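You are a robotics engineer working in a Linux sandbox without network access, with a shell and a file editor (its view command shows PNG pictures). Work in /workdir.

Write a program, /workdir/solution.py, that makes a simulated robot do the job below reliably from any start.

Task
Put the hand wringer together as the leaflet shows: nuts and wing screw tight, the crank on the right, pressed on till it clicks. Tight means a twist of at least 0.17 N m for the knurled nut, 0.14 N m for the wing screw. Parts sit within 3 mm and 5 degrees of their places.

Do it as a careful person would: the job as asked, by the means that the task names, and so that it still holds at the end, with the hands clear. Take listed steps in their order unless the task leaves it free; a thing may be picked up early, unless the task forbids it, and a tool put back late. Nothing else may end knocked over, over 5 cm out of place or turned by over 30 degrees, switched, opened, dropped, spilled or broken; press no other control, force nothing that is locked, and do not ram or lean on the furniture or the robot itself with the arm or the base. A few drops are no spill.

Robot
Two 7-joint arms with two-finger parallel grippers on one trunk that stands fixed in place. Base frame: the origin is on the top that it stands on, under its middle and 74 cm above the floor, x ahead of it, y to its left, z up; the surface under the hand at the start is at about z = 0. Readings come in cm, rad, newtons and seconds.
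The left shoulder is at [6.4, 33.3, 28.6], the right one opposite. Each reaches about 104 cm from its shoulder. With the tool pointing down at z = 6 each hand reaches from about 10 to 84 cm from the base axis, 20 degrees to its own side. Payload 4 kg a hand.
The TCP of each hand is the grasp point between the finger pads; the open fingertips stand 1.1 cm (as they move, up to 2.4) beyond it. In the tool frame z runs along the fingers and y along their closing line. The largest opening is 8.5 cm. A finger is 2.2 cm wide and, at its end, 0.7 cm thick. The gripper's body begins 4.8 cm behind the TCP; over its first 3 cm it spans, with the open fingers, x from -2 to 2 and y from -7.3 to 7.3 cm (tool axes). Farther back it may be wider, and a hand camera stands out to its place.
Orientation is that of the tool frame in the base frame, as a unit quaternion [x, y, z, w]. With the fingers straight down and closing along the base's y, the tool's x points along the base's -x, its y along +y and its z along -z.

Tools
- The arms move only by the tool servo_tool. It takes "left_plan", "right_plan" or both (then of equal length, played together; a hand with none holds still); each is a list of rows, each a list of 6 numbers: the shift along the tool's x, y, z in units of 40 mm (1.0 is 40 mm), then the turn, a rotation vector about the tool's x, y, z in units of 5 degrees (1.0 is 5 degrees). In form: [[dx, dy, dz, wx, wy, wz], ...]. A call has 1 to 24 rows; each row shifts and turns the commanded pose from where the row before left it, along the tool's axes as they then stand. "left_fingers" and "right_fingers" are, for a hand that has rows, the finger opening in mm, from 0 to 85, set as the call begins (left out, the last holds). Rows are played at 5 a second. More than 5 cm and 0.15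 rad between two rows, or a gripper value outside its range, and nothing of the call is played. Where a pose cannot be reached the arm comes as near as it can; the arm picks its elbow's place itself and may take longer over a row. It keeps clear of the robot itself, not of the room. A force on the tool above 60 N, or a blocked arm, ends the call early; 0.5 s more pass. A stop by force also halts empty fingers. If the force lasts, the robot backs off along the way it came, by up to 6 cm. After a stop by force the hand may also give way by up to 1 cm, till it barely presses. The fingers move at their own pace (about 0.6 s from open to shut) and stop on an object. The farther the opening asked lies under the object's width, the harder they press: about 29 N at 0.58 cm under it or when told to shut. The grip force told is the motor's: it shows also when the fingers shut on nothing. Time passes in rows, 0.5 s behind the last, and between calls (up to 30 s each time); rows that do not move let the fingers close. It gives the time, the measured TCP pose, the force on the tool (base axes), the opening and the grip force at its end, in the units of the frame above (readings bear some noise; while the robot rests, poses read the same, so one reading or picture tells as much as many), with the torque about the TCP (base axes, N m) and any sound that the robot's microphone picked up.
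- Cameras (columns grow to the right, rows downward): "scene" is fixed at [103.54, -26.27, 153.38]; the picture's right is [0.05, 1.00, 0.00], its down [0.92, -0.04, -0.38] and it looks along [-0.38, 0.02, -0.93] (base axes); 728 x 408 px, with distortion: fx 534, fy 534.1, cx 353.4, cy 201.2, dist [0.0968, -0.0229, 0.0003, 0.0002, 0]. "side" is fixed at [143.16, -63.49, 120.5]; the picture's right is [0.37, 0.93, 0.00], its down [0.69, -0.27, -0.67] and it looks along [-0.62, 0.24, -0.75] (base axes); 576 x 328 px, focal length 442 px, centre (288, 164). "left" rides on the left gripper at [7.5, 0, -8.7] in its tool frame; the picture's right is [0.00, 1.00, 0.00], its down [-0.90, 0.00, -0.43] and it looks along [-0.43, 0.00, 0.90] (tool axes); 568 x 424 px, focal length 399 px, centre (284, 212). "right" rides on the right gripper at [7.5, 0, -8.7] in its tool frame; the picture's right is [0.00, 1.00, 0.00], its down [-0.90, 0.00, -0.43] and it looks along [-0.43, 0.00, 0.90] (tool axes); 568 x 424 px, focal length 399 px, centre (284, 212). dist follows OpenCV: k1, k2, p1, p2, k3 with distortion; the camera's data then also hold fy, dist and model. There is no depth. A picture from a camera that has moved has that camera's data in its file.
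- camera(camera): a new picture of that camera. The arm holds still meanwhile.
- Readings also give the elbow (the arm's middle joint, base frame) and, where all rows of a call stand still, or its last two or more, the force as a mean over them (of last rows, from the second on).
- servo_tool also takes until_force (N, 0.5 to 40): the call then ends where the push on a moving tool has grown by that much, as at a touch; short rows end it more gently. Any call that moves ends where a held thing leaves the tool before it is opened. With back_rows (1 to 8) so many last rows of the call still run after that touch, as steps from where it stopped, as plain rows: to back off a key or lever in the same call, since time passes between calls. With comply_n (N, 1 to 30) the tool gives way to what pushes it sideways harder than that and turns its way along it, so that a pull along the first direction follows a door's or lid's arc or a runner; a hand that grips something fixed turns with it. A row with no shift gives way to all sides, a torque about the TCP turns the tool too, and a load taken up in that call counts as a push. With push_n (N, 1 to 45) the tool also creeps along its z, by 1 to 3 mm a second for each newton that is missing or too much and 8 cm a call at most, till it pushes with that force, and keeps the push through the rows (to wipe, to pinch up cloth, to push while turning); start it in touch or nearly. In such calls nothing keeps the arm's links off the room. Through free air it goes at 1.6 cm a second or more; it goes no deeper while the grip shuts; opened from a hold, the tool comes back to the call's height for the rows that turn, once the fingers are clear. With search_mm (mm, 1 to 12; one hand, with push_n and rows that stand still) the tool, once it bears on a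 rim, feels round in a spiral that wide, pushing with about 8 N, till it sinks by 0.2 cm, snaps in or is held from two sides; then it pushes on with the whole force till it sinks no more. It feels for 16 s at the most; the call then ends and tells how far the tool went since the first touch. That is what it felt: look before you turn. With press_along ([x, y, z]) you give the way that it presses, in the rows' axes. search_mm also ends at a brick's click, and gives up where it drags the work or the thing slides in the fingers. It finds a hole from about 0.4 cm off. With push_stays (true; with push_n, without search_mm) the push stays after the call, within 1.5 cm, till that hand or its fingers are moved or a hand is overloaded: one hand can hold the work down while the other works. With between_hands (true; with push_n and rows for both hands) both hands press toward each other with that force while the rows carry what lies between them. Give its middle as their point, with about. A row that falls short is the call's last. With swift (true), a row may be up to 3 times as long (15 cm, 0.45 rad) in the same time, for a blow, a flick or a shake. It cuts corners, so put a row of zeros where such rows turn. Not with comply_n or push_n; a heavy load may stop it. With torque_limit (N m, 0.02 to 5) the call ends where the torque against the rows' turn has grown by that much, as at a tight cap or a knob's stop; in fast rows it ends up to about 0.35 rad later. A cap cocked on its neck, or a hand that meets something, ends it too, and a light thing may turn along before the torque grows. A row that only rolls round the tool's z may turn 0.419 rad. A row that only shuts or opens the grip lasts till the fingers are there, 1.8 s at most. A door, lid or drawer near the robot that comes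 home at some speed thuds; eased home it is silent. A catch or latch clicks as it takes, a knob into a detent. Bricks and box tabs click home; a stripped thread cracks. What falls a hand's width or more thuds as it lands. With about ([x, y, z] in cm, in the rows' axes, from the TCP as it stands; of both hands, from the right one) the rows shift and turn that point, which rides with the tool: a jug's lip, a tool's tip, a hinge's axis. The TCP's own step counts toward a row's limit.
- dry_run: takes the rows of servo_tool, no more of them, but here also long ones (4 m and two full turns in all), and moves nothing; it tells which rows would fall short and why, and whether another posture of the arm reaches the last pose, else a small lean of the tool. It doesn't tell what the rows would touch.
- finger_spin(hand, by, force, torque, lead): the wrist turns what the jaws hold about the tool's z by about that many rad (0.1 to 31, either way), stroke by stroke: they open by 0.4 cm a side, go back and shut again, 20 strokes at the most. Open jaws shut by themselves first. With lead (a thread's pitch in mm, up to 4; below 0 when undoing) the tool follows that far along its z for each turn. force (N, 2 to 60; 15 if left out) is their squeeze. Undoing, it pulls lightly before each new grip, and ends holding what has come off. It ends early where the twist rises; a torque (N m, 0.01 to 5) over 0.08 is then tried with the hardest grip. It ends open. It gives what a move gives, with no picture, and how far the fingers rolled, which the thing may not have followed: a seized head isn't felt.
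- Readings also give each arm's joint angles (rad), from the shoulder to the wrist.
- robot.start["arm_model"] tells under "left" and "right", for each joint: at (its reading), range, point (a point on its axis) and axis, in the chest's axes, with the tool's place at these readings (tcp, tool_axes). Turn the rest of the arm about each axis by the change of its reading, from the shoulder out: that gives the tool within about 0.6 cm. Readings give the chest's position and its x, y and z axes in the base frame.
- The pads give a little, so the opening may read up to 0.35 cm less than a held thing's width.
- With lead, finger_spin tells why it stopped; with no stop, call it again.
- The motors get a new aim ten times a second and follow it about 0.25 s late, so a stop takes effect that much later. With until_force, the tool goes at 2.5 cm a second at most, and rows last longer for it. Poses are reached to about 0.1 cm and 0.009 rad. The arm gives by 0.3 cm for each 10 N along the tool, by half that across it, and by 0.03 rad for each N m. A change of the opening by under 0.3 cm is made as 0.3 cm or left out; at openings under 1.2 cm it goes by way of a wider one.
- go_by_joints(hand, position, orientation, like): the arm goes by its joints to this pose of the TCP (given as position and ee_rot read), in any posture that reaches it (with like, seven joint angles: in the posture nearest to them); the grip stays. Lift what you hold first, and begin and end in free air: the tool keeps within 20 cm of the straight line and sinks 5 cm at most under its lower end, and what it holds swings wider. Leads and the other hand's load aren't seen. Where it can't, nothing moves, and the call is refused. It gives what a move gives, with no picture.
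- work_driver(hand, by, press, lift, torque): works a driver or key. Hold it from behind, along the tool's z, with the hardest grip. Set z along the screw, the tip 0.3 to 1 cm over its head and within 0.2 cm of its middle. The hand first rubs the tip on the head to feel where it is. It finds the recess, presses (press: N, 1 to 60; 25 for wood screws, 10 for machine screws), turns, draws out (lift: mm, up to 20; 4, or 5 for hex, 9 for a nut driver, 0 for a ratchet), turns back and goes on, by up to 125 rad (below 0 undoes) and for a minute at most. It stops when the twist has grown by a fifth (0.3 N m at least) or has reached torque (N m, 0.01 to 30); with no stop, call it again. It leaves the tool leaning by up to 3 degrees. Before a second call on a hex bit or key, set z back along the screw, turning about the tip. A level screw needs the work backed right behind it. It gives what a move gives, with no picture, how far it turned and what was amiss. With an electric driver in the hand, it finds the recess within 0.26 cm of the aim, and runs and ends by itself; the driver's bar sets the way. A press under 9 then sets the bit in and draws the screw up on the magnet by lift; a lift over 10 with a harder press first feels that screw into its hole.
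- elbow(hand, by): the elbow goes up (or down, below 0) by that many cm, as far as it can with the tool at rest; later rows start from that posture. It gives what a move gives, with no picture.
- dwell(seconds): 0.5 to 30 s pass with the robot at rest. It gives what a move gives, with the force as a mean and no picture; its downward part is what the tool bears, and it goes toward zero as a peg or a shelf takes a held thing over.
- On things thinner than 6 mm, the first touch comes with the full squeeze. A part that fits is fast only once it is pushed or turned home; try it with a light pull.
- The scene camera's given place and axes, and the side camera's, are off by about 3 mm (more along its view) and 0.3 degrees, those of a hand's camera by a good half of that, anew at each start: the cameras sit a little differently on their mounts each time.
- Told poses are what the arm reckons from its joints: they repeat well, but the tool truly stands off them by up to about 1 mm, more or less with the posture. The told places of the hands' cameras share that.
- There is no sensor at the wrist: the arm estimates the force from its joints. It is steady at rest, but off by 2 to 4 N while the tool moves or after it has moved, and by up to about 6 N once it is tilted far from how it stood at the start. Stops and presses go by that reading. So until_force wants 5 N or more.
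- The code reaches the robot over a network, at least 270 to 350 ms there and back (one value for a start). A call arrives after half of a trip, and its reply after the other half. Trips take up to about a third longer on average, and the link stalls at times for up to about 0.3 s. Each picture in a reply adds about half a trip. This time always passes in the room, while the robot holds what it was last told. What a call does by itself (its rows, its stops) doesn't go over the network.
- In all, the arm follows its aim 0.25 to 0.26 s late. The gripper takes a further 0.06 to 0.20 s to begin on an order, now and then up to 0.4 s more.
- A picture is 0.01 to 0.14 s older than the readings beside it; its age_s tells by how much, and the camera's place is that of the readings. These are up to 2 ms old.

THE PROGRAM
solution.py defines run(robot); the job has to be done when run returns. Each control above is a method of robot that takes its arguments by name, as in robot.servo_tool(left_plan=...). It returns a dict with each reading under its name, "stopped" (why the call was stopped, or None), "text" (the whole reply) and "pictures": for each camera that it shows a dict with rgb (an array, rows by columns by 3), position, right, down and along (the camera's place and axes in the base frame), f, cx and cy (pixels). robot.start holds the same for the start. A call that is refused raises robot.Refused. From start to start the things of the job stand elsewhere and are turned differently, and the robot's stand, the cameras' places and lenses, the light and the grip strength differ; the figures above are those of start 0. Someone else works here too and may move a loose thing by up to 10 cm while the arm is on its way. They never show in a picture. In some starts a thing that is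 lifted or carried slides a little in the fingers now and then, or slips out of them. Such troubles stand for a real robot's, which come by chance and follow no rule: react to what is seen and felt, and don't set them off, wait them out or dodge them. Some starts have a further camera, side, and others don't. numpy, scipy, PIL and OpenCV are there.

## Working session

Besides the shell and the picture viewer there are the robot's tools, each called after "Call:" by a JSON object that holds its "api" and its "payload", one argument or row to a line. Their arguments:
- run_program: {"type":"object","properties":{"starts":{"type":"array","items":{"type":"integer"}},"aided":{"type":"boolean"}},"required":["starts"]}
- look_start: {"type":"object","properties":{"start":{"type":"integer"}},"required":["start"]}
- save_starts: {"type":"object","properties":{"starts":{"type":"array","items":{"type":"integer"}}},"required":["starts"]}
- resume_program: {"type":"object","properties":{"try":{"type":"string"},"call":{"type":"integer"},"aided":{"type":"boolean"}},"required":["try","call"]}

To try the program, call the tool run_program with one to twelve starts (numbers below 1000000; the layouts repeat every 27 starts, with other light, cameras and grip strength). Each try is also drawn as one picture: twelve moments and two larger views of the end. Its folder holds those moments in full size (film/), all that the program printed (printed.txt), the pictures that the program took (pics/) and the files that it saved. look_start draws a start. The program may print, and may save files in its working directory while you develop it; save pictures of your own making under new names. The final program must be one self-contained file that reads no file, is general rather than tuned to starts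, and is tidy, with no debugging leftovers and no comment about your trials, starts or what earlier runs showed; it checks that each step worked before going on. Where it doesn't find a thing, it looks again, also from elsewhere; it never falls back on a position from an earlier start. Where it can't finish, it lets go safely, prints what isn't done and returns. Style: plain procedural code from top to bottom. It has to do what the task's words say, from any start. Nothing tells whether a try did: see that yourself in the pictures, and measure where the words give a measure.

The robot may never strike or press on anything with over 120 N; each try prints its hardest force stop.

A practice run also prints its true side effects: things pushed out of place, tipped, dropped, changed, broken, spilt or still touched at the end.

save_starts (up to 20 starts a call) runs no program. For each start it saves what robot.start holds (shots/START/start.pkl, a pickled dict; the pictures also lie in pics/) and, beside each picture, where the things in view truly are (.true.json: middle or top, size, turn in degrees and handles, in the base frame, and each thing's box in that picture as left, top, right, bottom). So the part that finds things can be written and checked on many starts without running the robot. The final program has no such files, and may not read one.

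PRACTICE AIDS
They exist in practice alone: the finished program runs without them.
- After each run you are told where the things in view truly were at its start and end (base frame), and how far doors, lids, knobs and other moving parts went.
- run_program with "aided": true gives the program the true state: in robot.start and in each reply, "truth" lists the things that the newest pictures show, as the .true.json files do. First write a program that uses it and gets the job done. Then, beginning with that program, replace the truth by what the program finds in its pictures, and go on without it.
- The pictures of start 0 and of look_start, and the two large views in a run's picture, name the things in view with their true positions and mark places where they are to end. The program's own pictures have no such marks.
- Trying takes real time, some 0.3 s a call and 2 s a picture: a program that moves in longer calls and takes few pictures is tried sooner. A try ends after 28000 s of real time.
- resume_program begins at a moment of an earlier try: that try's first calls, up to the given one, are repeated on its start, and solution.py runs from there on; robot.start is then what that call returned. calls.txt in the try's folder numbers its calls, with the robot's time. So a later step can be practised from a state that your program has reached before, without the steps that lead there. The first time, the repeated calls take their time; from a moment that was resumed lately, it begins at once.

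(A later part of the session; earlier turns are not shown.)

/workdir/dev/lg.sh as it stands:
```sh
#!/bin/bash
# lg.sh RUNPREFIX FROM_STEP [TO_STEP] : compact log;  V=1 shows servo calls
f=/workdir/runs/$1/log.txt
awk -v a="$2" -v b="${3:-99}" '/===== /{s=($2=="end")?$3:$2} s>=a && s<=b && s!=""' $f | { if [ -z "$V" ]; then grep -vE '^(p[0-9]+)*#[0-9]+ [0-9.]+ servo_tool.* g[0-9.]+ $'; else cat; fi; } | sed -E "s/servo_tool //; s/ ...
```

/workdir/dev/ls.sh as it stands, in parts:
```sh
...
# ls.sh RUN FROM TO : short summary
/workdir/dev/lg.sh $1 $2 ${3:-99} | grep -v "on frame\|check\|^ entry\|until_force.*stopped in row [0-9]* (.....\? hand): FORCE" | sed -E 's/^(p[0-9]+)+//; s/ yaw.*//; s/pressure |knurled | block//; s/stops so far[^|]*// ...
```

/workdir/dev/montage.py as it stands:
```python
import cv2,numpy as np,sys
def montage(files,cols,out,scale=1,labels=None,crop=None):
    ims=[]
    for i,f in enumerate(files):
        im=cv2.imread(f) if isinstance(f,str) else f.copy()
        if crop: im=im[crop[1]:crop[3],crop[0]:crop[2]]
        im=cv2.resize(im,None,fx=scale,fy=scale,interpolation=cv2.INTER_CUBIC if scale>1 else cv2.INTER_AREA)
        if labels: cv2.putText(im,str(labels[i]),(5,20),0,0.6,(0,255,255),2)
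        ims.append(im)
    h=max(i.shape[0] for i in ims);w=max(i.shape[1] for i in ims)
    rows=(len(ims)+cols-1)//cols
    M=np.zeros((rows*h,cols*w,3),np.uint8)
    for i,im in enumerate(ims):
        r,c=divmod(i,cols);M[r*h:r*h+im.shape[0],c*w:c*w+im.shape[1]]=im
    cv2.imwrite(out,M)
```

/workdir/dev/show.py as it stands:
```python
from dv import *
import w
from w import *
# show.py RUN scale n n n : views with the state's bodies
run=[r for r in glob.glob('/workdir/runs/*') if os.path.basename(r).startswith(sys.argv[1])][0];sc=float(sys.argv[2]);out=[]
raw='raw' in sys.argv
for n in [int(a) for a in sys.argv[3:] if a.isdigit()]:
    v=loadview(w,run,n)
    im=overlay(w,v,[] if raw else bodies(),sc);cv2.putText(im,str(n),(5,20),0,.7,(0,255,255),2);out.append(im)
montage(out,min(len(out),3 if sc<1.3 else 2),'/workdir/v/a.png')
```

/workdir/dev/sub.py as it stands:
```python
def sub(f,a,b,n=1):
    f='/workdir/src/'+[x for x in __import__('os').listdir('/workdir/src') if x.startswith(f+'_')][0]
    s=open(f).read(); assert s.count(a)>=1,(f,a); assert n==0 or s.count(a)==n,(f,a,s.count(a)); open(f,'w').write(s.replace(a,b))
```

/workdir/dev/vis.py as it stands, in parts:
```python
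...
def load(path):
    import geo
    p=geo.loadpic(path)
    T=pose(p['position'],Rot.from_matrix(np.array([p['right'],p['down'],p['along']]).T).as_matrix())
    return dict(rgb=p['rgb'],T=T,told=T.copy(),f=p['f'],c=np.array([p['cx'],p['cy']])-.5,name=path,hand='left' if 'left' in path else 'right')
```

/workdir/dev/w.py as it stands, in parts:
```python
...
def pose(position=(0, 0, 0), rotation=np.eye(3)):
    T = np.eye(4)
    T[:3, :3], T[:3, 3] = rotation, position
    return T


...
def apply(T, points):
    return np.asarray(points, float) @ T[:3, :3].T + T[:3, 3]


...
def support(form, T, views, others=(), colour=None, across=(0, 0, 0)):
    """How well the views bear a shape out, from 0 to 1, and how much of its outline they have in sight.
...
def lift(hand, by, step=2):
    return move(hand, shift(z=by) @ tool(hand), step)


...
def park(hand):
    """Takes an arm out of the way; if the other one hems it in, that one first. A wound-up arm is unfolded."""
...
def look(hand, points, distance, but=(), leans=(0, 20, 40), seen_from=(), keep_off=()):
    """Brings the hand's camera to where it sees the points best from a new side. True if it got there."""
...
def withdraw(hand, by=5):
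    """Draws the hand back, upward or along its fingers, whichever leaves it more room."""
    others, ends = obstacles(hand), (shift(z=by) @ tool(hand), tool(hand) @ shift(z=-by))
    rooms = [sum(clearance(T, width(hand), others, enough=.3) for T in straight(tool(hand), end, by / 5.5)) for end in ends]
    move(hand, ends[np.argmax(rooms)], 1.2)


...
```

```bash
cd /workdir; cat src/d_moving.py; grep -n "check feed" runs/034_start53/log.txt | tail -14 | cut -c1-140
```

```text
# ---------------------------------------------------------------- the robot

# What the program knows: the last reply, where the cameras sit, what the hands hold, and the things.
W = Record(robot=None, reply=None, shoulder={}, mount={}, tint={}, offset={}, held={}, missed=[], things=[], frame=None, clicked=False,
           chance=np.random.default_rng(0))


def other_hand(hand):
    return HANDS[1 - HANDS.index(hand)]


def tool(hand):
    return pose(W.reply[hand + '_position'], Rotation.from_quat(W.reply[hand + '_ee_rot']).as_matrix())


def width(hand):
    return W.reply[hand + '_width']


def call(control, **arguments):
    W.reply = {**W.reply, **getattr(W.robot, control)(**arguments)}
    W.clicked = W.clicked or bool(re.search(r'heard:.*(snap|click)', W.reply['text']))
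    return W.reply


def arm_bodies(hand):
    joints = [W.shoulder[hand] * (1, 1, 0), W.shoulder[hand], np.array(W.reply[hand + '_elbow']),
              apply(tool(hand), (0, 0, -WRIST))]
    return [(LIMB, pose(start + unit(end - start) * along) @ aligned(end - start))
            for start, end in zip(joints, joints[1:]) for along in np.linspace(0, np.linalg.norm(end - start) - 12, 3)]


def robot_bodies():
    return [(TRUNK, np.eye(4))] + [body for hand in HANDS for body in arm_bodies(hand) + [hand_at(width(hand), tool(hand))]]


def named(name):
    return next(thing for thing in W.things if thing.name == name)


def body_of(thing):
    return thing.sort.form, thing.T


def bodies(*but):
    """The things whose places are known."""
    return [body_of(thing) for thing in W.things if thing.T is not None and not thing.astray and not any(thing is one for one in but)]


def obstacles(hand, *but):
    far = other_hand(hand)
    return (bodies(W.held[hand], *but) + [(TRUNK, np.eye(4)), hand_at(width(far), tool(far))]
            + arm_bodies(far) + arm_bodies(hand)[:3])


def picture(camera):
    shot = call('camera', camera=camera)['pictures'][camera]
    view = view_of(shot, robot_bodies(), W.tint.get(camera, 1.))
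    view.camera = camera
    if camera in HANDS:
        view.tool = view.T @ inv(CAMERA)
        view.T = view.tool @ W.mount[camera]
    return view


def posture(hand, T):
    """For these tool poses, with the elbow up: the wrist, its distance from the shoulder, and the way the forearm points."""
    wrist = T[..., :3, 3] - WRIST * T[..., :3, 2]
    line = unit(wrist - W.shoulder[hand])
    length = dot(line, wrist - W.shoulder[hand])
    cosine = np.clip((FOREARM ** 2 + length ** 2 - UPPER_ARM ** 2) / (2 * FOREARM * length), -1, 1)
    return wrist, length, line * cosine - unit((0, 0, 1) - line * line[..., 2:]) * np.sqrt(1 - cosine ** 2)


def off_walls(hand, T, swivel=16):
    """Whether the forearm, also if the elbow swivels, keeps off the trunk and the walls behind the wringer and the robot."""
    wrist, _, forearm = posture(hand, T)
    line = unit(wrist - W.shoulder[hand])
    along = line * dot(line, forearm)
    ways = [along + np.cos(angle) * (forearm - along) + np.sin(angle) * np.cross(line, forearm)
            for angle in np.radians([-swivel, 0, swivel])]
    points = [wrist - back * way for way in ways for back in np.linspace(0, FOREARM, 5)]
    return ((apply(inv(W.frame.T), points)[..., :2] < (90, 39)).all(-1)
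            & (np.linalg.norm(apply(inv(POLE), points)[..., :2], axis=-1) > 10)).all(0)


def raise_elbow(hand):
    """The elbow lags when the arm swings round; this brings it back over the line from shoulder to wrist."""
    wrist, _, forearm = posture(hand, tool(hand))
    if np.linalg.norm(wrist - FOREARM * forearm - W.reply[hand + '_elbow']) > 5:
        call('elbow', hand=hand, by=30)


def reaches(hand, T, straightest=.96):
    """Whether the arm takes these tool poses at ease and has not missed them before."""
    x, z = T[..., :3, 0], T[..., :3, 2]
    wrist, length, forearm = posture(hand, T)
    bend = dot(forearm, z)
    downward = dot(unit(z - forearm * bend), unit(forearm * forearm[..., 2:] - (0, 0, 1)))
    easy = ((25.5 < length) & (length < 72.7) & (-.41 < bend) & (bend < straightest) & (downward > -.3)
            & (dot(unit(forearm - z * bend), x) > -.87))[..., 0] & off_walls(hand, T)
    for which, missed in W.missed:
        if which == hand:
            easy = easy & (np.abs((T - missed) * (1, 1, 1, .05)).max((-2, -1)) > .14)
    return easy


def twisted(hand, T):
    """How far round the wrist is rolled in these tool poses, from 0 to 1."""
    return (1 - dot(unit(T[..., :2, 3] - W.shoulder[hand][:2]), unit(T[..., :2, 0]))[..., 0]) / 2


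def to_polar(hand, T):
    """A tool pose as azimuth about the arm's base, radius, height, lean (two angles) and roll."""
    offset = T[:2, 3] - W.shoulder[hand][:2]
    local = turn(z=-bearing_of(offset)) @ T
    lean = aligned(-local[:3, 2])
    return np.r_[bearing_of(offset), np.linalg.norm(offset), T[2, 3], steps_of(lean)[3:5],
                 bearing_of((inv(lean) @ local)[:3, 0])]


def from_polar(hand, place):
    azimuth, radius, height, lean_x, lean_y, roll = place
    return (shift(*W.shoulder[hand][:2]) @ turn(z=azimuth) @ shift(radius, 0, height) @ turn(lean_x, lean_y)
            @ turn(z=roll) @ DOWN)


def straight(start, end, step=3.5):
    """The poses of a straight move, a row apart."""
    change = steps_of(inv(start) @ end)
    count = int(max(np.linalg.norm(change[:3]) / step, np.linalg.norm(change[3:]) / min(8, 5 * step)) + .999) or 1
    return [start @ twist(change * (i + 1) / count) for i in range(count)]


def swung(hand, start, end, step=4.4):
    """The poses of a move round the arm's own base, between two polar places."""
    change = np.abs(end - start)
    length = np.linalg.norm([np.radians(change[0]) * max(start[1], end[1]), change[1], change[2]])
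    count = int(max(length / step, (abs(end[0] - start[0] + end[5] - start[5]) + change[3] + change[4]
                                   + change[0] * np.radians(np.abs(np.r_[start[3:5], end[3:5]]).max())) / 8)) + 1
    return [from_polar(hand, start + (end - start) * (i + 1) / count) for i in range(count)]


def rows_of(start, path):
    return [(steps_of(inv(A) @ B) / (4, 4, 4, 5, 5, 5)).tolist() for A, B in zip([start] + path, path)]


def can_follow(hand, path):
    some = [path[i] for i in sorted(set(np.linspace(len(path) - 1, 0, 24).round().astype(int)))]
    try:
        return 'fall short' not in W.robot.dry_run(**{hand + '_plan': rows_of(tool(hand), some)})['text']
    except W.robot.Refused:
        return False


def follow_load(hand):
    """Keeps track of the held thing; raises Mishap if it has left the fingers."""
    thing = W.held[hand]
    if thing:
        thing.T = tool(hand) @ thing.grip
        if width(hand) < thing.width - .45 or 'left the tool' in str(W.reply['stopped']):
            thing.grip, thing.astray, W.held[hand] = None, True, None
            raise Mishap(f'the {thing.name} has slipped out of the fingers')


def play(hand, path, opening=None, **options):
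    """Moves the tool through the poses, ending with a short row. True if it got to the last."""
    if opening is not None:
        options[hand + '_fingers'] = float(np.clip(opening * 10, 0, 85))
    back = steps_of(inv(path[-1]) @ ([tool(hand)] + path)[-2])
    size = max(np.linalg.norm(back[:3]) / .25, np.linalg.norm(back[3:]) / 1.3)
    if size > 1.9:
        path = path[:-1] + [path[-1] @ twist(back / size), path[-1]]
    rows = rows_of(tool(hand), path)
    for first in range(0, len(path), 24):
        reply = call('servo_tool', **{hand + '_plan': rows[first:first + 24]}, **options)
        follow_load(hand)
        distance, angle = apart(tool(hand), path[first:first + 24][-1])
        if reply['stopped'] or distance > 1 or angle > 3:
            return False
    return True


def move(hand, T, step=3.5, **options):
    return play(hand, straight(tool(hand), T, step), **options)


def lift(hand, by, step=2):
    return move(hand, shift(z=by) @ tool(hand), step)


def clearance(T, opening, others, load=None, enough=1.):
    """The room that the hand, and the (shape, grip) that it carries, have at this pose."""
    moving = [hand_at(opening, T)] + ([(load[0], T @ load[1])] if load else [])
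    return min(min(gap(body, others, enough), apply(body[1], body[0].corners)[:, 2].min() + .2) for body in moving)


def fall_risk(hand, places):
    """What a way through these polar places costs with a load: it is better low, beside the frame and off the table's edge."""
    azimuth, radius, z = np.concatenate([np.linspace(a, b, 8) for a, b in zip(places, places[1:])])[:, :3].T
    spots = np.c_[radius * np.cos(np.radians(azimuth)), radius * np.sin(np.radians(azimuth)), z] + W.shoulder[hand] * (1, 1, 0)
    x, y, z = apply(inv(W.frame.T), spots[1:]).T
    over = (np.abs(x) < 18) & (np.abs(y) < 10)
    return np.linalg.norm(np.diff(spots, axis=0), axis=1) @ (z / 4 + 4 * over + np.maximum(z / 3 - 22 - y, 0) ** 2)


def routes(hand, goal, opening):
    """Free ways for the hand from where it is to the goal: plain ones, low before high, and then winding ones."""
    held, ends = W.held[hand], (tool(hand), goal)
    load, others = held and (held.sort.form, held.grip), obstacles(hand)
    rooms = [clearance(T, opening, others, load, 1.5) - .1 for T in ends]
    if rooms[1] < 0:
        return
    start, end = (to_polar(hand, T) for T in ends)
    chance, tried = np.random.default_rng(0), {}

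    def roomy(T):
        need = min([1.3] + [room + .05 * apart(T, one)[0] for room, one in zip(rooms, ends)])
        return (need < 1.3 or off_walls(hand, T)) and clearance(T, opening, others, load, need) >= need

    def free(a, b):
        if (*a, *b) not in tried:
            shares = chance.permutation(np.linspace(0, 1, 2 * len(swung(hand, a, b)) + 2)[1:])
            tried[(*a, *b)] = all(roomy(from_polar(hand, a + (b - a) * share)) for share in shares)
        return tried[(*a, *b)]

    def through(places):
        legs = [swung(hand, a, b, 2.8 if held else 4.4) for a, b in zip(places, places[1:]) if np.abs(a - b).max() > .01]
        return [T for leg in legs for T in leg + leg[-1:]][:-1] or [goal]

    def raised(place, height):
        higher = [np.r_[place[0], place[1] + pull, max(height, place[2]), place[3:]]
                  for pull in sorted(np.arange(-21, 21.5, 1.5), key=abs)]
        return next((one for one in higher if reaches(hand, from_polar(hand, one))), place)

    plain, corners = [[start, end]], box(range(-36, 45, 8), (-17, -12, -5, 4, 12, 16), (0,)) if held else []
    for height in (1, 10, 13, 16, 20, 28, 34, 40):
        first, last = raised(start, height), raised(end, height)
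        plain.append([start, first, last, end])
        for corner in corners if height < 28 else ():
            corner = apply(W.frame.T, corner) + (0, 0, (first[2] + last[2]) / 2)
            before, after = (np.linalg.norm(corner - T[:3, 3]) for T in ends)
            place = np.r_[to_polar(hand, pose(corner) @ DOWN)[:3], (after * start + before * end)[3:] / (before + after)]
            plain.append([start, first, place, last, end])
    for places in sorted(plain, key=lambda places: fall_risk(hand, places) + 5 * len(places)) if held else plain:
        if (len(places) < 5 or reaches(hand, from_polar(hand, places[2]))) and all(map(free, places, places[1:])):
            yield through(places)
    trees = [[start]], [[end]]
    for trial in range(600):
        tree, facing_tree = trees[trial % 2], trees[1 - trial % 2]
        stem = tree[chance.integers(len(tree))]
        place = stem[-1] + chance.uniform() * ((0, 0, 16, 0, 0, 0) + chance.normal(size=6) * (10, 7, 8, 12, 12, 35))
        if place[2] < 48 and abs(place[5]) < 170 and reaches(hand, from_polar(hand, place)) and free(stem[-1], place):
            tree.append(stem + [place])
            other = max(facing_tree, key=lambda way: way[-1][2] + 15 * chance.uniform())
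            if free(place, other[-1]):
                yield through((tree[-1] + other[::-1])[::1 - 2 * (trial % 2)])


def travel(hand, goal, opening=None, beyond=()):
    """Takes the hand to the goal through free air, if it can also go on from there to the poses beyond.

    Near a wall it goes in short stages, and minds the elbow before each."""
    if opening is not None and opening < width(hand) - 1 and clearance(tool(hand), opening, obstacles(hand)) > .5:
        play(hand, [tool(hand)] * 2, opening)
    raise_elbow(hand)
    ways = itertools.islice(routes(hand, goal, max(width(hand), opening or 0)), 3)
    path = next((path for path in ways if can_follow(hand, path + list(beyond))), None)
    while path:
        count = max(4, np.argmin(np.r_[off_walls(hand, np.array(path), 45), False]))
        if not play(hand, path[:count], opening):
            lift(hand, 2, .5)
            break
        path = path[count:]
        raise_elbow(hand)
        if not path:
            return True
    W.missed.append((hand, goal))
    return False


PARKED = {'right': (-40, 29, 42, 0, 0, 0), 'left': (-5, 36, 38, 0, 0, 0)}


def unfold(hand):
    """Parks an arm in its plain posture, from high in the air."""
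    goal = from_polar(hand, PARKED[hand])
    for swivel in (0, .3, -.3):
        like = [np.radians(PARKED[hand][0]) * np.sign(W.model[hand]['axis'][0][2]) + swivel, 0, swivel, 1.5, 0, 1.6, 0]
        with suppress(W.robot.Refused):
            call('go_by_joints', hand=hand, position=goal[:3, 3].tolist(), like=like,
                 orientation=Rotation.from_matrix(goal[:3, :3]).as_quat().tolist())
            break


def park(hand):
    """Takes an arm out of the way; if the other one hems it in, that one first. A wound-up arm is unfolded."""
    for rise, which in itertools.product((0, 4, 6, 8), (hand, other_hand(hand))):
        goal = from_polar(which, PARKED[which])
        parked = apart(tool(which), goal)[0] < 1 or (not rise or lift(which, rise, .5)) and travel(which, goal)
        joints = W.reply[which + '_joint angles']
        if tool(which)[2, 3] > 36 and (joints[5] < 0 or abs(joints[2]) > 1.7 or rise and not parked):
            unfold(which)
        if apart(tool(hand), from_polar(hand, PARKED[hand]))[0] < 1:
            return
    raise Stuck(f'the {hand} arm finds no way back')


def crossed(hand, T):
    """Whether the arm would lie across the other one at this tool pose, as seen from above."""
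    lines = [np.linspace((W.shoulder[which], wrist), (wrist, end[:3, 3]), 9).reshape(-1, 3)[:, :2]
             for which, end in ((hand, T), (other_hand(hand), tool(other_hand(hand)))) for wrist in [apply(end, (0, 0, -WRIST))]]
    return np.linalg.norm(lines[0][::2, None] - lines[1], axis=2).min() < 13


def look(hand, points, distance, but=(), leans=(0, 20, 40), seen_from=(), keep_off=()):
    """Brings the hand's camera to where it sees the points best from a new side. True if it got there."""
    middle, others, far = (points.min(0) + points.max(0)) / 2, obstacles(hand) + list(keep_off), other_hand(hand)
    here, options, ranked = to_polar(hand, tool(hand)), [], []
    for lean in leans:
        for way, roll in itertools.product(range(0, 360, 45 if lean else 360), range(0, 360, 30)):
            T = pose(middle) @ turn(z=way) @ turn(y=lean) @ turn(z=roll - way) @ DOWN
            T = T @ pose(-apply(CAMERA, distance * unit((0, -.17, 1))))
            side = unit(apply(T, CAMERA[:3, 3]) - middle)
            if reaches(hand, T, .88) and not crossed(hand, T) and all(side @ unit(eye - middle) < .87 for eye in seen_from):
                options.append((lean / 200 + abs(to_polar(hand, T)[5] - here[5]) / 1500, T))
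    screens = bodies(*but) + [(TRUNK, np.eye(4)), hand_at(width(far), tool(far))] + arm_bodies(far) + arm_bodies(hand)[:3]
    for cost, T in sorted(options, key=lambda option: option[0]):
        if len(ranked) > 2 and cost > sorted(option[0] for option in ranked)[2]:
            break
        if clearance(T, OPEN, others, enough=2) >= 2:
            lens = Record(T=T @ CAMERA, bodies=[hand_at(OPEN, T)], **W.lens)
            ranked.append((cost + 1 - in_sight(lens, points, screens).mean(), T))
    return any(travel(hand, T, OPEN) for _, T in sorted(ranked, key=lambda option: option[0])[:5])

1074:  check feed board 0.99 0.37 [ 0.01  0.07 -0.    0.02  0.    0.09]
1095:p900  check feed board 0.85 0.75 [ 0.05  0.02  0.01  0.   -0.01  0.05]
1258:p1075  check feed board 0.99 0.98 [ 0.01 -0.   -0.01 -0.   -0.06  0.  ]
1288:p1106  check feed board 1.0 0.89 [ 0.09  0.   -0.01 -0.    0.02  0.  ]
1307:p1127  check feed board 0.3 0.81 [-0.   -0.   -0.01 -0.    0.05 -0.  ]
1323:p1145  check feed board 0.3 0.81 [-0.   -0.   -0.   -0.    0.04 -0.  ]
1342:p1166  check feed board 0.3 0.81 [-0.   -0.   -0.04 -0.    0.06 -0.  ]
1358:p1184  check feed board 0.3 0.82 [-0.   -0.   -0.02 -0.    0.03  0.  ]
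1374:p1202  check feed board 0.3 0.81 [-0.   -0.   -0.02 -0.    0.04  0.  ]
1390:p1220  check feed board 0.3 0.81 [-0.   -0.   -0.01 -0.   -0.02  0.  ]
1406:p1238  check feed board 0.3 0.82 [-0.   -0.   -0.01 -0.    0.06  0.  ]
1422:p1256  check feed board 0.3 0.81 [-0.   -0.   -0.03 -0.    0.08 -0.  ]
1438:p1274  check feed board 0.3 0.8 [-0.   -0.   -0.02 -0.    0.05 -0.  ]
1454:p1292  check feed board 0.3 0.81 [-0.   -0.    0.02  0.    0.06 -0.  ]
```

```bash
cd /workdir; python3 dev/show.py 034_start53 1 1127 1106
```

```text
(no output)
```

View /workdir/v/a.png

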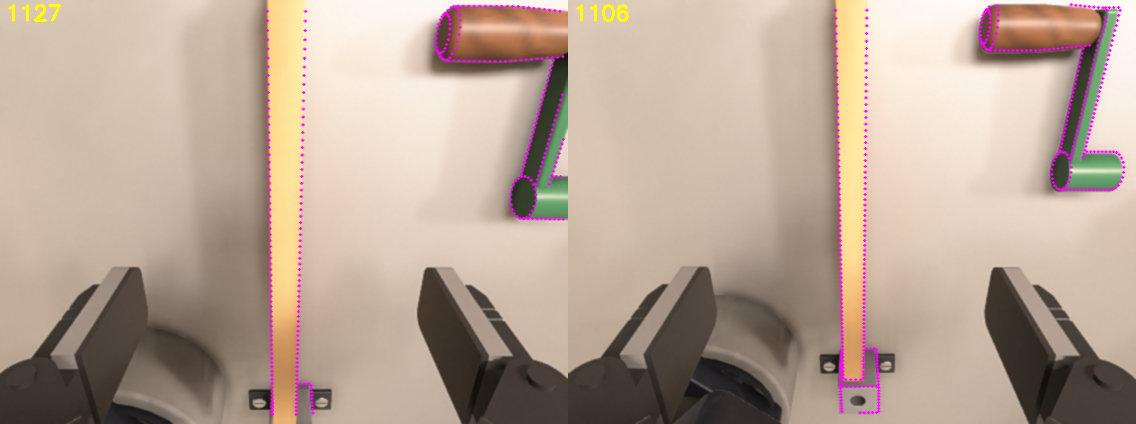

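```bash
cd /workdir; cat > dev/t_tmp.py <<'E'
from dv import *
import glob, pickle, re
last=None
for f in sorted(glob.glob('/workdir/runs/034_start53/v*.pkl'), key=lambda f:int(re.findall(r'v(\d+)',f)[-1])):
    n=int(re.findall(r'v(\d+)',f)[-1])
    if n<915 or n>1130: continue
    d=pickle.load(open(f,'rb'))
    for t in d['reply'].get('truth',[]):
        if t['name']=='feed board' and t['centre'][2]>8:
            s=(tuple(np.round(t['centre'],1)),t['yaw'],t['tilt'])
            if s!=last: print(n,s)
            last=s
E
cd dev; python3 t_tmp.py; cd ..; grep -nE "^(p[0-9]+)*#10(7[0-9]|8[0-9]) " runs/034_start53/log.txt | sed -E "s/servo_tool //; s/'//g; s/ +/ /g" | cut -c1-170
```

```text
915 ((np.float64(44.6), np.float64(-26.2), np.float64(13.0)), 134.0, 21)
918 ((np.float64(44.4), np.float64(-26.4), np.float64(12.9)), 135.0, 21)
923 ((np.float64(44.0), np.float64(-26.7), np.float64(10.8)), 135.0, 0)
940 ((np.float64(43.3), np.float64(-27.3), np.float64(11.4)), 128.0, 8)
1252:p1069#1071 2749.4 {right_plan: 22, right_fingers: 85.0} [-22.81 -3.3 24.23] [-169.47 17.06 167.64] F[1.2, 2.5, -0.2] w8.53 g0.1 
1257:#1074 2758.3 {right_plan: 7, right_fingers: 85.0} [-18.46 -9.46 11.73] [179.63 0.31 179.6 ] F[0.1, 0.7, 0.7] w8.53 g0.1 
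1259:#1076 2760.3 {right_plan: 3, right_fingers: 25.0} [-18.59 -9.41 8.63] [ 179.72 0.1 -179.99] F[-1.1, 2.4, 0.8] w2.55 g0.2 
1260:#1077 2762.5 {right_plan: 7, until_force: 7} [-18.41 -9.34 5.82] [179.9 -0.33 179.49] F[-0.9, 2.0, 0.5] w2.55 g0.0 
1261:#1078 2764.3 {right_plan: 3, right_fingers: 4.000000000000002} [-18.45 -9.37 5.87] [179.9 -0.33 179.49] F[-0.8, 2.0, 0.6] w1.12 g25.5 
1262:#1079 2766.9 {right_plan: 9, until_force: 20} [-18.59 -9.42 9.93] [ 179.7 -0.16 -179.99] F[-0.2, 1.9, -0.2] w1.12 g24.9 
1264:#1081 2774.0 {right_plan: 24} [ 34.33 -13.27 9.31] [ 179.95 -0.13 -103.24] F[-1.5, 0.9, 1.1] w1.09 g24.6 
1265:#1082 2775.9 {right_plan: 5} [ 39.4 -10.04 9.07] [179.49 -0.33 -93.24] F[0.5, 1.4, -1.9] w1.09 g25.0 
1266:#1083 2777.1 {right_plan: 2} [41.01 -8.95 8.94] [179.55 0.15 -89.94] F[-1.1, 0.8, 0.1] w1.09 g25.4 
1269:#1085 2779.1 {right_plan: 3} [40.98 -8.96 7.36] [179.68 -0.14 -89.68] F[-1.5, 2.2, 0.3] w1.09 g25.0 
1270:#1086 2781.8 {right_plan: 9, until_force: 5} [41.05 -9.05 5.85] [179.74 -0.29 -90.15] F[-0.2, 1.8, 3.1] w1.09 g25.1 
1271:#1087 2783.0 {right_plan: 2, until_force: 5} [41.04 -9.03 5.86] [179.7 -0.4 -90.15] F[-0.3, 1.1, 1.2] w1.09 g25.4 stopped in row 2 (right hand): the force on the too
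1273:#1088 2784.8 {right_plan: 3, right_fingers: 23.0} [41.04 -9.03 5.85] [179.7 -0.4 -90.15] F[0.1, 1.2, 0.6] w2.31 g0.1 
1274:#1089 2786.8 {right_plan: 6} [41.08 -9.08 11.85] [179.7 -0.4 -90.19] F[0.3, 1.9, 0.6] w2.31 g0.1 
```

```bash
cd /workdir; grep -nE "^(p[0-9]+)*#9(2[3-9]|3[0-9]|40) " runs/034_start53/log.txt | sed -E "s/servo_tool //; s/'//g; s/ +/ /g" | cut -c1-230
```

```text
1134:#925 2432.2 elbow {hand: left, by: 30} [ 16.22 -18.71 30.72] [-139.02 20.36 23.73] F[-1.6, 1.0, 0.0] w8.53 g0.1 left hand out of reach, approached as far as the arm can: row 1
1135:#927 2438.2 {left_plan: 24} [ 31.63 -38.55 35.49] [-175.68 -15.61 148.35] F[-1.3, -1.2, -0.1] w8.53 g0.1 
1136:#928 2441.8 {left_plan: 14} [ 42.14 -43.75 37.96] [ 179.78 -0.38 -139.02] F[-1.7, 0.1, 0.4] w8.53 g0.0 
1137:#929 2443.7 {right_plan: 2, right_fingers: 0.0} [-1.19 -8.47 17.88] [158.46 10.69 176.61] F[0.6, 0.7, 0.3] w0.0 g24.4 
1138:#931 2449.5 {right_plan: 20, right_fingers: 0.0} [ -6.73 -10.94 9.29] [-179.83 45. -103.67] F[0.9, 1.2, 1.1] w0.0 g24.9 
1140:#933 2451.5 {right_plan: 3} [ -6.68 -10.75 8.81] [-179.8 44.81 -103.15] F[1.2, 0.1, 1.8] w0.0 g24.9 
1141:#934 2453.7 {right_plan: 8, until_force: 5} [ -6.72 -10.77 7.66] [-179.82 44.93 -103.28] F[0.3, 0.5, 2.1] w0.0 g24.6 stopped in row 7 (right hand): the force on the tool changed by as much as was asked; the commanded pose now
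1142:#935 2455.1 {right_plan: 4, until_force: 5} [ -6.71 -10.82 7.66] [-179.82 44.93 -103.28] F[0.5, 1.2, 1.9] w0.0 g24.7 stopped in row 3 (right hand): the force on the tool changed by as much as was asked; the commanded pose now
1143:#936 2457.7 {right_plan: 9, push_n: 6, press_along: [0.7065106637855264, 0.0026098251417155105, 0.7076975842618546]} [-3.46 -9.86 7.64] [ 179.86 44.88 -103.41] F[1.0, -1.0, 4.6] w0.0 g24.9 
1144:#937 2459.3 {right_plan: 4} [-3.31 -9.9 12.32] [-179.69 44.68 -103.11] F[2.2, 3.1, 0.6] w0.0 g24.6 
1145:#939 2462.5 {right_plan: 9, right_fingers: 85.0} [ -3.63 -10.13 26.28] [-179.94 -0.16 -104.3 ] F[-0.2, 1.5, 0.5] w8.47 g0.1 
```

```bash
cd /workdir; for s in 48 54; do C=520 dev/lg.sh 034_start$s 14 14 | grep -E "finger_spin|MISHAP|sits|inspect|TRUE" | sed -E 's/^(p[0-9]+)+//' | tail -16; echo; done
```

```text
 sits wing screw 0.83 0.75 short 0.39 [0.06 -0.01 23.27] [0.16 0.15 30.03]
#615 1637.7 finger_spin {hand: right, by: 29.670597283903604, torque: 0.08, lead: 1.2} [0.1 -0.05 25.52] [179.72 0.62 69.28] F[2.1, -0.8, -2.0] w6.44 g0.1 fingers rolled: 16.598 | strokes: 6
#616 1704.6 finger_spin {hand: right, by: 29.670597283903604, torque: 0.08, lead: 1.2} [0.14 0.05 25.32] [-179.8 0.17 69.05] F[2.4, 0.1, -1.8] w6.48 g0.0 fingers rolled: 12.566 | strokes: 5
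#617 1765.3 finger_spin {hand: right, by: 29.670597283903604, torque: 0.08, lead: 1.2} [0.15 0.02 24.99] [179.9 -0.13 -159.45] F[0.8, 1.1, -0.2] w1.8 g48.1 fingers rolled: 8.011 | strokes: 4 | stopped: the grip shut on nothing
MISHAP the fingers have lost what they were turning
 inspect wing screw 3 askew 0.89 0.74 [0.06 0.08 22.47] [1.51 -1.3 33.64] level 0.0 False
#638 1812.4 finger_spin {hand: right, by: 29.670597283903604, torque: 0.08, lead: 1.2} [0.12 -0.03 25.06] [-179.04 1.5 -56.6 ] F[2.3, 0.0, -0.3] w6.44 g0.2 fingers rolled: 0.0 | strokes: 2 | stopped: the twist at the wrist rose to the torque asked for
#639 1824.4 finger_spin {hand: right, by: 0.4363323129985824, torque: 0.22, lead: 1.2} [0.14 -0.08 25.08] [-179.14 1.43 -58.81] F[1.8, 0.4, -0.3] w6.44 g0.0 fingers rolled: 0.035 | strokes: 2 | stopped: the twist at the wrist rose to the torque asked for
 sits wing screw 0.85 0.73 short 0.08 [0.03 0.02 22.51] [0.03 0.01 -148.77]

 sits wing screw 0.9 0.75 short 0.37 [-0.06 -0.01 23.25] [0.05 0.03 29.84]
#591 1630.7 finger_spin {hand: right, by: 29.670597283903604, torque: 0.08, lead: 1.2} [-0.11 -0.05 25.55] [-179.6 -0.47 68.75] F[0.2, 0.0, 0.3] w6.44 g0.1 fingers rolled: 16.616 | strokes: 6
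#592 1694.4 finger_spin {hand: right, by: 29.670597283903604, torque: 0.08, lead: 1.2} [-0.11 -0.07 25.37] [179.41 -0.14 69.11] F[-0.6, 0.3, 0.8] w6.47 g0.1 fingers rolled: 12.566 | strokes: 5
#593 1754.7 finger_spin {hand: right, by: 29.670597283903604, torque: 0.08, lead: 1.2} [-0.1 -0. 25.01] [-179.66 0.44 -158.92] F[-2.1, -1.6, 2.2] w1.81 g38.1 fingers rolled: 8.011 | strokes: 4 | stopped: the grip shut on nothing
MISHAP the fingers have lost what they were turning
 inspect wing screw 3 askew 0.91 0.74 [-0.12 0.04 22.55] [2.17 -0.32 34.05] level 0.0 False
#614 1800.9 finger_spin {hand: right, by: 29.670597283903604, torque: 0.08, lead: 1.2} [-0.08 -0.03 25.18] [-179.86 2.01 -57.03] F[-0.5, -0.1, 1.4] w6.47 g0.0 fingers rolled: 0.017 | strokes: 2 | stopped: the twist at the wrist rose to the torque asked for
#615 1813.3 finger_spin {hand: right, by: 0.4363323129985824, torque: 0.22, lead: 1.2} [-0.08 -0.02 25.19] [179.81 2.06 -61.12] F[0.1, -2.0, 0.4] w6.47 g0.0 fingers rolled: 0.035 | strokes: 2 | stopped: the twist at the wrist rose to the torque asked for
 sits wing screw 0.9 0.73 short 0.15 [-0.09 0. 22.51] [0.04 0.29 -150.33]
```

```bash
cd /workdir; for s in 47 50 51 52 53 55; do echo == $s; dev/lg.sh 034_start$s 1 2 | grep -E "=====|MISHAP|sits|inspect|stop |plan|relay|rescue" | sed -E 's/^(p[0-9]+)+//' | cut -c1-130; done
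```

```text
== 47
===== 1 bearing block call 73 clock 160.3 cpu 55 wall 417
plan bearing block right 2.0 [20.54 10.42 6.61] [-179.94 24.11 -81.52]
 stop 3.9 short -0.04 [-0.03 0.05 -0.04]
 sits bearing block 0.78 0.68 short 0.54 [-12.92 0.02 7.86] [-0.18 -0.37 0.27]
===== 2 bearing block call 103 clock 225.6 cpu 58 wall 506
plan bearing block left 0.0 [9.4 13.18 6.75] [179.93 -0.11 119.43]
 stop 3.6 short -0.0 [-0.04 -0.01 -0. ]
 sits bearing block 0.93 0.21 short 0.67 [12.96 -0.01 7.86] [0.08 -0.07 0.06]
MISHAP the bearing block does not sit in its place
 inspect bearing block 3 askew 0.78 0.77 [12.93 0.02 7.89] [0. 0.14 0.84] level 0.0 False
== 50
===== 1 bearing block call 71 clock 171.1 cpu 55 wall 425
plan bearing block right 1.0 [25.78 6.08 6.68] [179.99 12.04 -82.31]
MISHAP the fingers did not close on the bearing block
 inspect bearing block 3 askew 0.87 0.93 [31.48 4.29 0.04] [0.01 0.12 1.37] level 0.86 [31.48 4.3 -0.01] [0.03 0.02 1.46]
plan bearing block right 1.0 [31.49 3.92 6.66] [179.98 12.03 -88.54]
 stop 3.9 short 0.04 [-0.02 0.07 0.04]
 sits bearing block 0.74 0.68 short 0.47 [-12.97 0.04 7.88] [0. -0.1 0.03]
===== 2 bearing block call 140 clock 312.6 cpu 70 wall 592
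plan bearing block left 0.0 [14.62 10.42 6.71] [-179.98 -0.04 94.61]
 stop 3.45 short -0.22 [-0.01 0.05 -0.22]
 sits bearing block 0.69 0.2 short 0.52 [13.07 -0.24 7.86] [0.44 -0.01 -0.18]
MISHAP the bearing block does not sit in its place
 inspect bearing block 3 askew 0.72 0.71 [12.85 0.1 7.91] [0.47 0.28 -0.33] level 0.0 False
== 51
===== 1 bearing block call 69 clock 159.4 cpu 55 wall 422
plan bearing block right 3.0 [19.19 7.16 6.36] [179.98 36.08 -62.11]
relay bearing block left 3.0 [19.59 8.55 6.18] [-179.92 0.02 27.9 ]
plan bearing block right 0.0 [41. -18. 6.71] [-180. 0. -90.]
 stop 3.6 short -0.05 [-0.01 -0.03 -0.05]
 sits bearing block 0.61 0.67 short 0.51 [-12.99 0.01 7.86] [0.01 0.3 -179.95]
===== 2 bearing block call 130 clock 281.1 cpu 61 wall 575
plan bearing block left 1.0 [16.96 17.46 6.67] [179.91 12.02 -127.98]
 stop 1.8 short -0.2 [-0. 0.09 -0.2 ]
 sits bearing block 0.75 0.22 short 0.4 [12.97 0.02 7.87] [-0.02 0.16 -0.08]
MISHAP the bearing block does not sit in its place
 inspect bearing block 3 askew 0.67 0.71 [13.1 0.01 7.87] [0.1 0.06 -0.26] level 0.0 False
== 52
===== 1 bearing block call 67 clock 154.6 cpu 53 wall 388
plan bearing block right 2.0 [26.25 8.98 6.54] [179.97 24. -93.1 ]
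MISHAP the fingers did not close on the bearing block
 inspect bearing block 3 askew 0.91 0.94 [35.17 8.27 -0.03] [0.13 0.03 -2.32] level 0.9 [35.16 8.26 -0.04] [-0.02 0.04 -2.27]
plan bearing block right 1.0 [35.15 7.89 6.63] [179.96 11.98 -92.28]
 stop 4.05 short -0.09 [-0.06 0.02 -0.09]
 sits bearing block 0.73 0.66 short 0.54 [-13. 0.05 7.87] [0.03 0. -0.13]
===== 2 bearing block call 142 clock 306.8 cpu 68 wall 573
plan bearing block left 0.0 [10.26 10.75 6.7 ] [-179.94 -0. 122.27]
 stop 3.45 short -0.31 [0.01 -0.08 -0.31]
 sits bearing block 0.9 0.23 short 0.88 [12.96 -0.04 7.86] [0.02 -0.07 0.22]
MISHAP the bearing block does not sit in its place
 inspect bearing block 3 askew 0.79 0.77 [12.95 -0.1 7.92] [-0.44 0.13 0.18] level 0.0 False
== 53
===== 1 bearing block call 74 clock 173.0 cpu 57 wall 437
relay bearing block left 0.0 [10.78 16.76 6.7 ] [-179.98 0.02 62.85]
relay bearing block left 0.0 [10.78 16.76 6.7 ] [179.98 -0.02 -117.15]
plan bearing block right 0.0 [38. -6. 6.71] [180. 0. -90.]
 stop 3.45 short -0.09 [-0. -0.01 -0.09]
 sits bearing block 0.75 0.65 short 0.57 [-13.03 0.01 7.87] [-0.01 -0.03 179.98]
===== 2 bearing block call 135 clock 293.4 cpu 66 wall 591
plan bearing block left 1.0 [16.69 17.07 6.67] [180. 11.99 -90.22]
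 stop 1.8 short -0.13 [0.01 0.19 -0.13]
 sits bearing block 0.7 0.22 short 0.45 [12.96 0.01 7.87] [-0.07 0.11 -0.15]
MISHAP the bearing block does not sit in its place
 inspect bearing block 3 askew 0.79 0.74 [12.86 0.35 7.93] [-0.01 0.01 -0.11] level 0.0 False
rescue bearing block right 2.9 0.61
 inspect bearing block 3 askew 0.87 0.85 [35.18 -18. 1.75] [-89.93 0.26 -89.9 ] level 0.85 [35.18 -18. 1.77] [90.02 -0. 90.11]
relay bearing block right 4.0 [38.86 -17.99 3.29] [-180. 30.02 0.11]
plan bearing block right 0.0 [38. -18. 6.71] [-180. 0. -135.]
 stop 3.75 short -0.19 [-0.07 0.03 -0.19]
 sits bearing block 0.78 0.7 short 0.47 [12.97 -0.01 7.85] [-0.16 -0.05 179.97]
== 55
===== 1 bearing block call 66 clock 153.5 cpu 55 wall 403
plan bearing block right 2.0 [22.55 11.1 6.56] [-179.97 24.02 -92.05]
 stop 4.05 short -0.07 [-0.04 0. -0.07]
 sits bearing block 0.75 0.67 short 0.41 [-12.94 -0.01 7.87] [-0.08 -0.21 -0.28]
===== 2 bearing block call 95 clock 217.7 cpu 58 wall 495
plan bearing block left 1.0 [9.88 15.61 6.66] [179.97 -12. 116.96]
 stop 1.8 short -0.01 [-0.03 0.03 -0.01]
 sits bearing block 0.85 0.13 short 0.59 [12.98 0.03 7.86] [-0.12 -0.08 -0.14]
MISHAP the bearing block does not sit in its place
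 inspect bearing block 3 askew 0.78 0.76 [13.04 0.06 7.89] [-0.34 0.07 0.58] level 0.0 False
```

```bash
cd /workdir; cd dev; python3 - <<'E'
from sub import sub
sub('h', """        if not look('right', apply(seat, form.inner)""", """        park('left')
        if not look('right', apply(seat, form.inner)""")
sub('c', """        score = min(score, support(sort.form, T, views, others, across=T[:3, 0])[0] + .3)""",
"""        ends, ends_in_view = support(sort.form, T, views, others, across=T[:3, 0])
        score = min(score, ends + .3 if ends_in_view else .45)""")
sub('g', """            lift(hand, 5)
            thing.T = pose(ways[k]) @ thing.T
""", """            thing.T = pose(ways[k]) @ thing.T
            withdraw(hand)
""")
E
cd ..; dev/lg.sh 034_start38 0 17 | grep -E "=====|MISHAP|inspect|rescue|none|relay|guesses" | sed -E 's/^(p[0-9]+)+//' | cut -c1-150 | head -90; grep -n "found pressure bar" runs/034_start38/log.txt
```

```text
===== 0 drip pan call 54 clock 129.9 cpu 63 wall 381
===== 1 bearing block call 85 clock 191.6 cpu 69 wall 466
relay bearing block left 0.0 [16.98 14.02 6.73] [-179.97 0.04 -104.85]
===== 2 bearing block call 142 clock 305.7 cpu 76 wall 622
===== 3 long roller call 171 clock 365.4 cpu 79 wall 700
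===== 4 short roller call 199 clock 428.8 cpu 91 wall 800
===== 5 pressure block call 223 clock 477.5 cpu 98 wall 864
===== 6 pressure block call 251 clock 541.9 cpu 102 wall 943
===== 7 spring call 288 clock 619.2 cpu 115 wall 1037
relay spring left 0.0 [34.34 3.2 3.43] [179.97 0.01 150.09]
===== 8 spring call 338 clock 713.6 cpu 121 wall 1161
===== 9 pressure bar call 371 clock 768.5 cpu 127 wall 1229
none pressure bar
rescue pressure bar left 3.35 -0.35
 inspect pressure bar 3 askew 0.9 0.86 [37.92 -0.07 0.07] [1.89 -0.15 -45.14] level 0.9 [37.9 -0.08 0.02] [0.04 -0. -45.16]
none pressure bar
rescue pressure bar left 3.35 -0.35
 inspect pressure bar 3 askew 0.88 0.86 [37.82 0.03 -0.04] [1.16 -0.05 -45.17] level 0.87 [37.81 0.02 0.02] [0.04 -0.01 -45.16]
none pressure bar
rescue pressure bar left 3.35 -0.35
 inspect pressure bar 3 askew 0.76 0.86 [37.86 -0.01 0.06] [1.83 -0.1 -44.86] level 0.46 [38.09 0.2 0.02] [0.04 -0. -44.9 ]
none pressure bar
rescue pressure bar left 3.35 -0.35
 inspect pressure bar 3 askew 0.83 0.86 [38.02 -0.1 0.05] [0.71 -0.05 -45.18] level 0.5 [38.24 0.12 0.02] [0.04 0. -45.09]
none pressure bar
rescue pressure bar left 3.35 -0.35
 inspect pressure bar 3 askew 0.91 0.86 [37.92 -0.08 0.05] [1.79 0. -44.89] level 0.63 [38.08 0.05 0.02] [0.04 -0. -45.35]
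MISHAP the pressure bar cannot be taken up
 guesses pressure bar 15 [(0.65, [38.1, 0.1, 0.8]), (0.41, [37.8, -0.7, 3.4]), (0.85, [37.9, -0.1, 0.8])]
 inspect pressure bar 3 askew 0.75 0.86 [37.89 -0.1 0.06] [2.5 0.28 -44.79] level 0.58 [38.06 0.12 0.02] [0.04 -0. -44.49]
none pressure bar
rescue pressure bar left 3.35 -0.35
 inspect pressure bar 3 askew 0.77 0.86 [37.85 0.08 -0.04] [2.26 -0.12 -44.89] level 0.55 [37.98 0.21 0.02] [0.04 -0.01 -45.48]
none pressure bar
rescue pressure bar left 3.35 -0.35
 inspect pressure bar 3 askew 0.82 0.86 [37.8 0.08 0.04] [1.83 -0.06 -44.99] level 0.78 [37.81 0.07 0.02] [0.04 -0.01 -44.86]
none pressure bar
rescue pressure bar left 3.35 -0.35
 inspect pressure bar 3 askew 0.74 0.86 [37.86 0.06 -0.01] [1.96 -0.09 -44.99] level 0.52 [38.04 0.25 0.02] [0.04 0. -44.72]
none pressure bar
rescue pressure bar left 3.35 -0.35
 inspect pressure bar 3 askew 0.86 0.86 [37.78 0.07 0.05] [2.08 -0.06 -44.67] level 0.6 [37.91 0.19 0.02] [0.03 -0.01 -45.49]
none pressure bar
rescue pressure bar left 3.35 -0.35
 inspect pressure bar 3 askew 0.85 0.97 [37.81 -0.03 0.24] [-8.23 0.07 -44.86] level 0.49 [38.06 0.22 0.02] [0.04 -0. -45. ]
MISHAP the pressure bar cannot be taken up
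 guesses pressure bar 15 [(0.58, [38.1, 0.3, 0.8]), (0.45, [37.8, -1.1, 4.0]), (0.86, [37.9, 0.1, 0.9])]
 inspect pressure bar 3 askew 0.81 0.86 [37.79 -0.03 0.06] [-4.54 0.34 -44.96] level 0.56 [37.98 0.16 0.02] [0.03 -0.01 -44.41]
none pressure bar
rescue pressure bar left 3.35 0.35
 inspect pressure bar 3 askew 0.87 0.86 [37.84 0.02 -0.02] [1.76 -0.05 -45.04] level 0.63 [37.76 -0.04 0.02] [0.04 -0.02 -44.21]
none pressure bar
rescue pressure bar left 3.35 -0.35
 inspect pressure bar 3 askew 0.81 0.86 [37.85 0.13 0.05] [1.69 -0.06 -44.78] level 0.48 [38.06 0.34 0.02] [0.04 0. -44.8 ]
none pressure bar
rescue pressure bar left 3.35 -0.35
 inspect pressure bar 3 askew 0.89 0.86 [37.83 0.02 0.06] [1.59 -0.08 -44.62] level 0.88 [37.82 0.01 0.02] [0.04 -0. -44.63]
none pressure bar
rescue pressure bar left 3.35 -0.35
 inspect pressure bar 3 askew 0.92 0.86 [37.82 -0.14 0.05] [0.84 -0.14 -44.9 ] level 0.65 [37.74 -0.2 0.02] [0.04 -0.03 -44. ]
none pressure bar
rescue pressure bar left 3.35 -0.35
 inspect pressure bar 3 askew 0.78 0.86 [37.82 0.03 0.02] [2.17 -0.11 -45.1 ] level 0.57 [37.94 0.14 0.02] [0.03 0. -44.37]
MISHAP the pressure bar cannot be taken up
 guesses pressure bar 15 [(0.55, [38.0, 0.3, 0.8]), (0.68, [37.6, -0.1, 1.6]), (0.82, [37.8, 0.1, 0.9])]
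 inspect pressure bar 3 askew 0.76 0.86 [37.77 -0.02 0.1 ] [-1.74 -0.35 -45.03] level 0.52 [38.01 0.33 0.02] [0.04 0. -43.93]
none pressure bar
rescue pressure bar left 3.35 0.15
 inspect pressure bar 3 askew 0.74 0.86 [38.01 -0.11 0.01] [0.51 -0.2 -45.09] level 0.45 [38.22 0.11 0.02] [0.04 -0.01 -45.21]
none pressure bar
rescue pressure bar left 3.35 -0.35
 inspect pressure bar 3 askew 0.74 0.86 [37.9 -0.07 0.03] [1.98 -0.02 -44.97] level 0.46 [38.12 0.14 0.02] [0.04 -0. -45.1 ]
none pressure bar
rescue pressure bar left 3.35 -0.35
 inspect pressure bar 3 askew 0.87 0.86 [37.88 0.04 0.03] [1.66 -0.05 -45.02] level 0.86 [37.88 0.04 0.02] [0.04 -0. -45.06]
none pressure bar
rescue pressure bar left 3.35 -0.35
 inspect pressure bar 3 askew 0.8 0.86 [37.94 0.01 0.06] [2.16 -0.06 -45.19] level 0.53 [38.09 0.16 0.02] [0.03 0. -44.53]
none pressure bar
rescue pressure bar left 3.35 -0.35
 inspect pressure bar 3 askew 0.93 0.86 [37.91 -0.04 0.05] [1.89 -0.14 -44.96] level 0.93 [37.9 -0.05 0.02] [0.04 -0.01 -44.97]
MISHAP the pressure bar cannot be taken up
 guesses pressure bar 15 [(0.64, [38.0, 0.1, 0.8]), (0.67, [38.3, -0.5, 2.0]), (0.82, [37.9, -0.0, 0.7])]
 inspect pressure bar 3 askew 0.79 0.86 [37.86 -0.07 0.06] [-1.3 -0.36 -44.88] level 0.57 [38.03 0.12 0.02] [0.04 0. -44.36]
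none pressure bar
rescue pressure bar left 3.35 0.15
 inspect pressure bar 3 askew 0.84 0.86 [38.06 -0.14 0.05] [1.55 -0.11 -45.01] level 0.53 [38.24 0.04 0.02] [0.04 0. -44.39]
none pressure bar
rescue pressure bar left 3.35 -0.35
 inspect pressure bar 3 askew 0.76 0.86 [37.92 -0.03 0.02] [1.72 -0.11 -44.84] level 0.52 [37.58 0.3 0.02] [0.04 -0.01 -44.75]
32:found pressure bar 0.47 [  3.3  -23.71  -0.01] [ 0.02 -0.04  5.04]
```

```bash
cd /workdir; dev/lg.sh 034_start38 9 9 | grep -E "=====|MISHAP|inspect|rescue|none|relay|plan|sits|stop " | sed -E 's/^(p[0-9]+)+//' | cut -c1-150 | tail -12; grep -n "inspect pressure bar" runs/034_start38/log.txt | head -2 | cut -c1-200; grep -n "def loadstate" -A14 dev/dv.py
```

```text
none pressure bar
rescue pressure bar left 3.35 -0.35
 inspect pressure bar 3 askew 0.86 0.86 [37.95 -0.1 0. ] [2.06 -0.13 -45.04] level 0.57 [38.08 0.04 0.02] [0.03 -0. -44.45]
MISHAP the pressure bar cannot be taken up
 inspect pressure bar 3 askew 0.8 0.86 [37.96 -0.1 0. ] [2.87 0.2 -44.98] level 0.62 [38.1 0.09 0.02] [0.04 -0.01 -44.74]
none pressure bar
rescue pressure bar left 3.35 -0.35
 inspect pressure bar 3 askew 0.85 0.86 [37.92 -0.06 0.1 ] [1.79 -0.12 -44.9 ] level 0.47 [38.15 0.16 0.02] [0.04 0. -44.93]
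relay pressure bar right 1.0 [38.12 -0.37 2.59] [-178.17 11.88 -44.52]
plan pressure bar right 0.0 [41. -18. 2.52] [180. 0. 180.]
 stop 0.0 short 0.02 [-0.05 -0.01 0.02]
 sits pressure bar 0.83 0.74 short 0.75 [-0.03 -0.09 17.82] [0. -0.04 -0.04]
50:p54  inspect pressure bar 3 askew 0.82 0.86 [  3.39 -24.14   0.08] [-4.81  0.05  5.93] level 0.69 [  3.33 -24.09  -0.01] [ 0.01 -0.03  5.93]
535:p402  inspect pressure bar 3 askew 0.9 0.86 [37.92 -0.07  0.07] [  1.89  -0.15 -45.14] level 0.9 [37.9  -0.08  0.02] [  0.04  -0.   -45.16]
43:def loadstate(w,path):
44-    """state from an s- or v- pickle (reply from the latest view before it)"""
45-    p=pickle.load(open(path,'rb'));s=p.get('state',p);W=w.W;run=os.path.dirname(path)
46-    for k in ('shoulder','mount','model','lens'): setattr(W,k,s[k])
47-    for k,x in s['extra'].items(): setattr(W,k,x)
48-    W.things=[w.Record(sort=w.KINDS[t['name']],**{'askew':False,'origins':[],'astray':False,**t}) for t in s['things']]
49-    W.held={h:None if i is None else W.things[i] for h,i in s['held'].items()}
50-    W.frame=next((t for t in W.things if t.name=='frame'),None)
51-    W.reply=p['reply'] if 'reply' in p else pickle.load(open(f"{run}/v{max(m for m in views_of(run) if m<=s['n']):03d}.pkl",'rb'))['reply']
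52-    w.log=print; w._loc=lambda T:fmt(w.inv(W.frame.T)@T); w._truth=lambda *a:None
```

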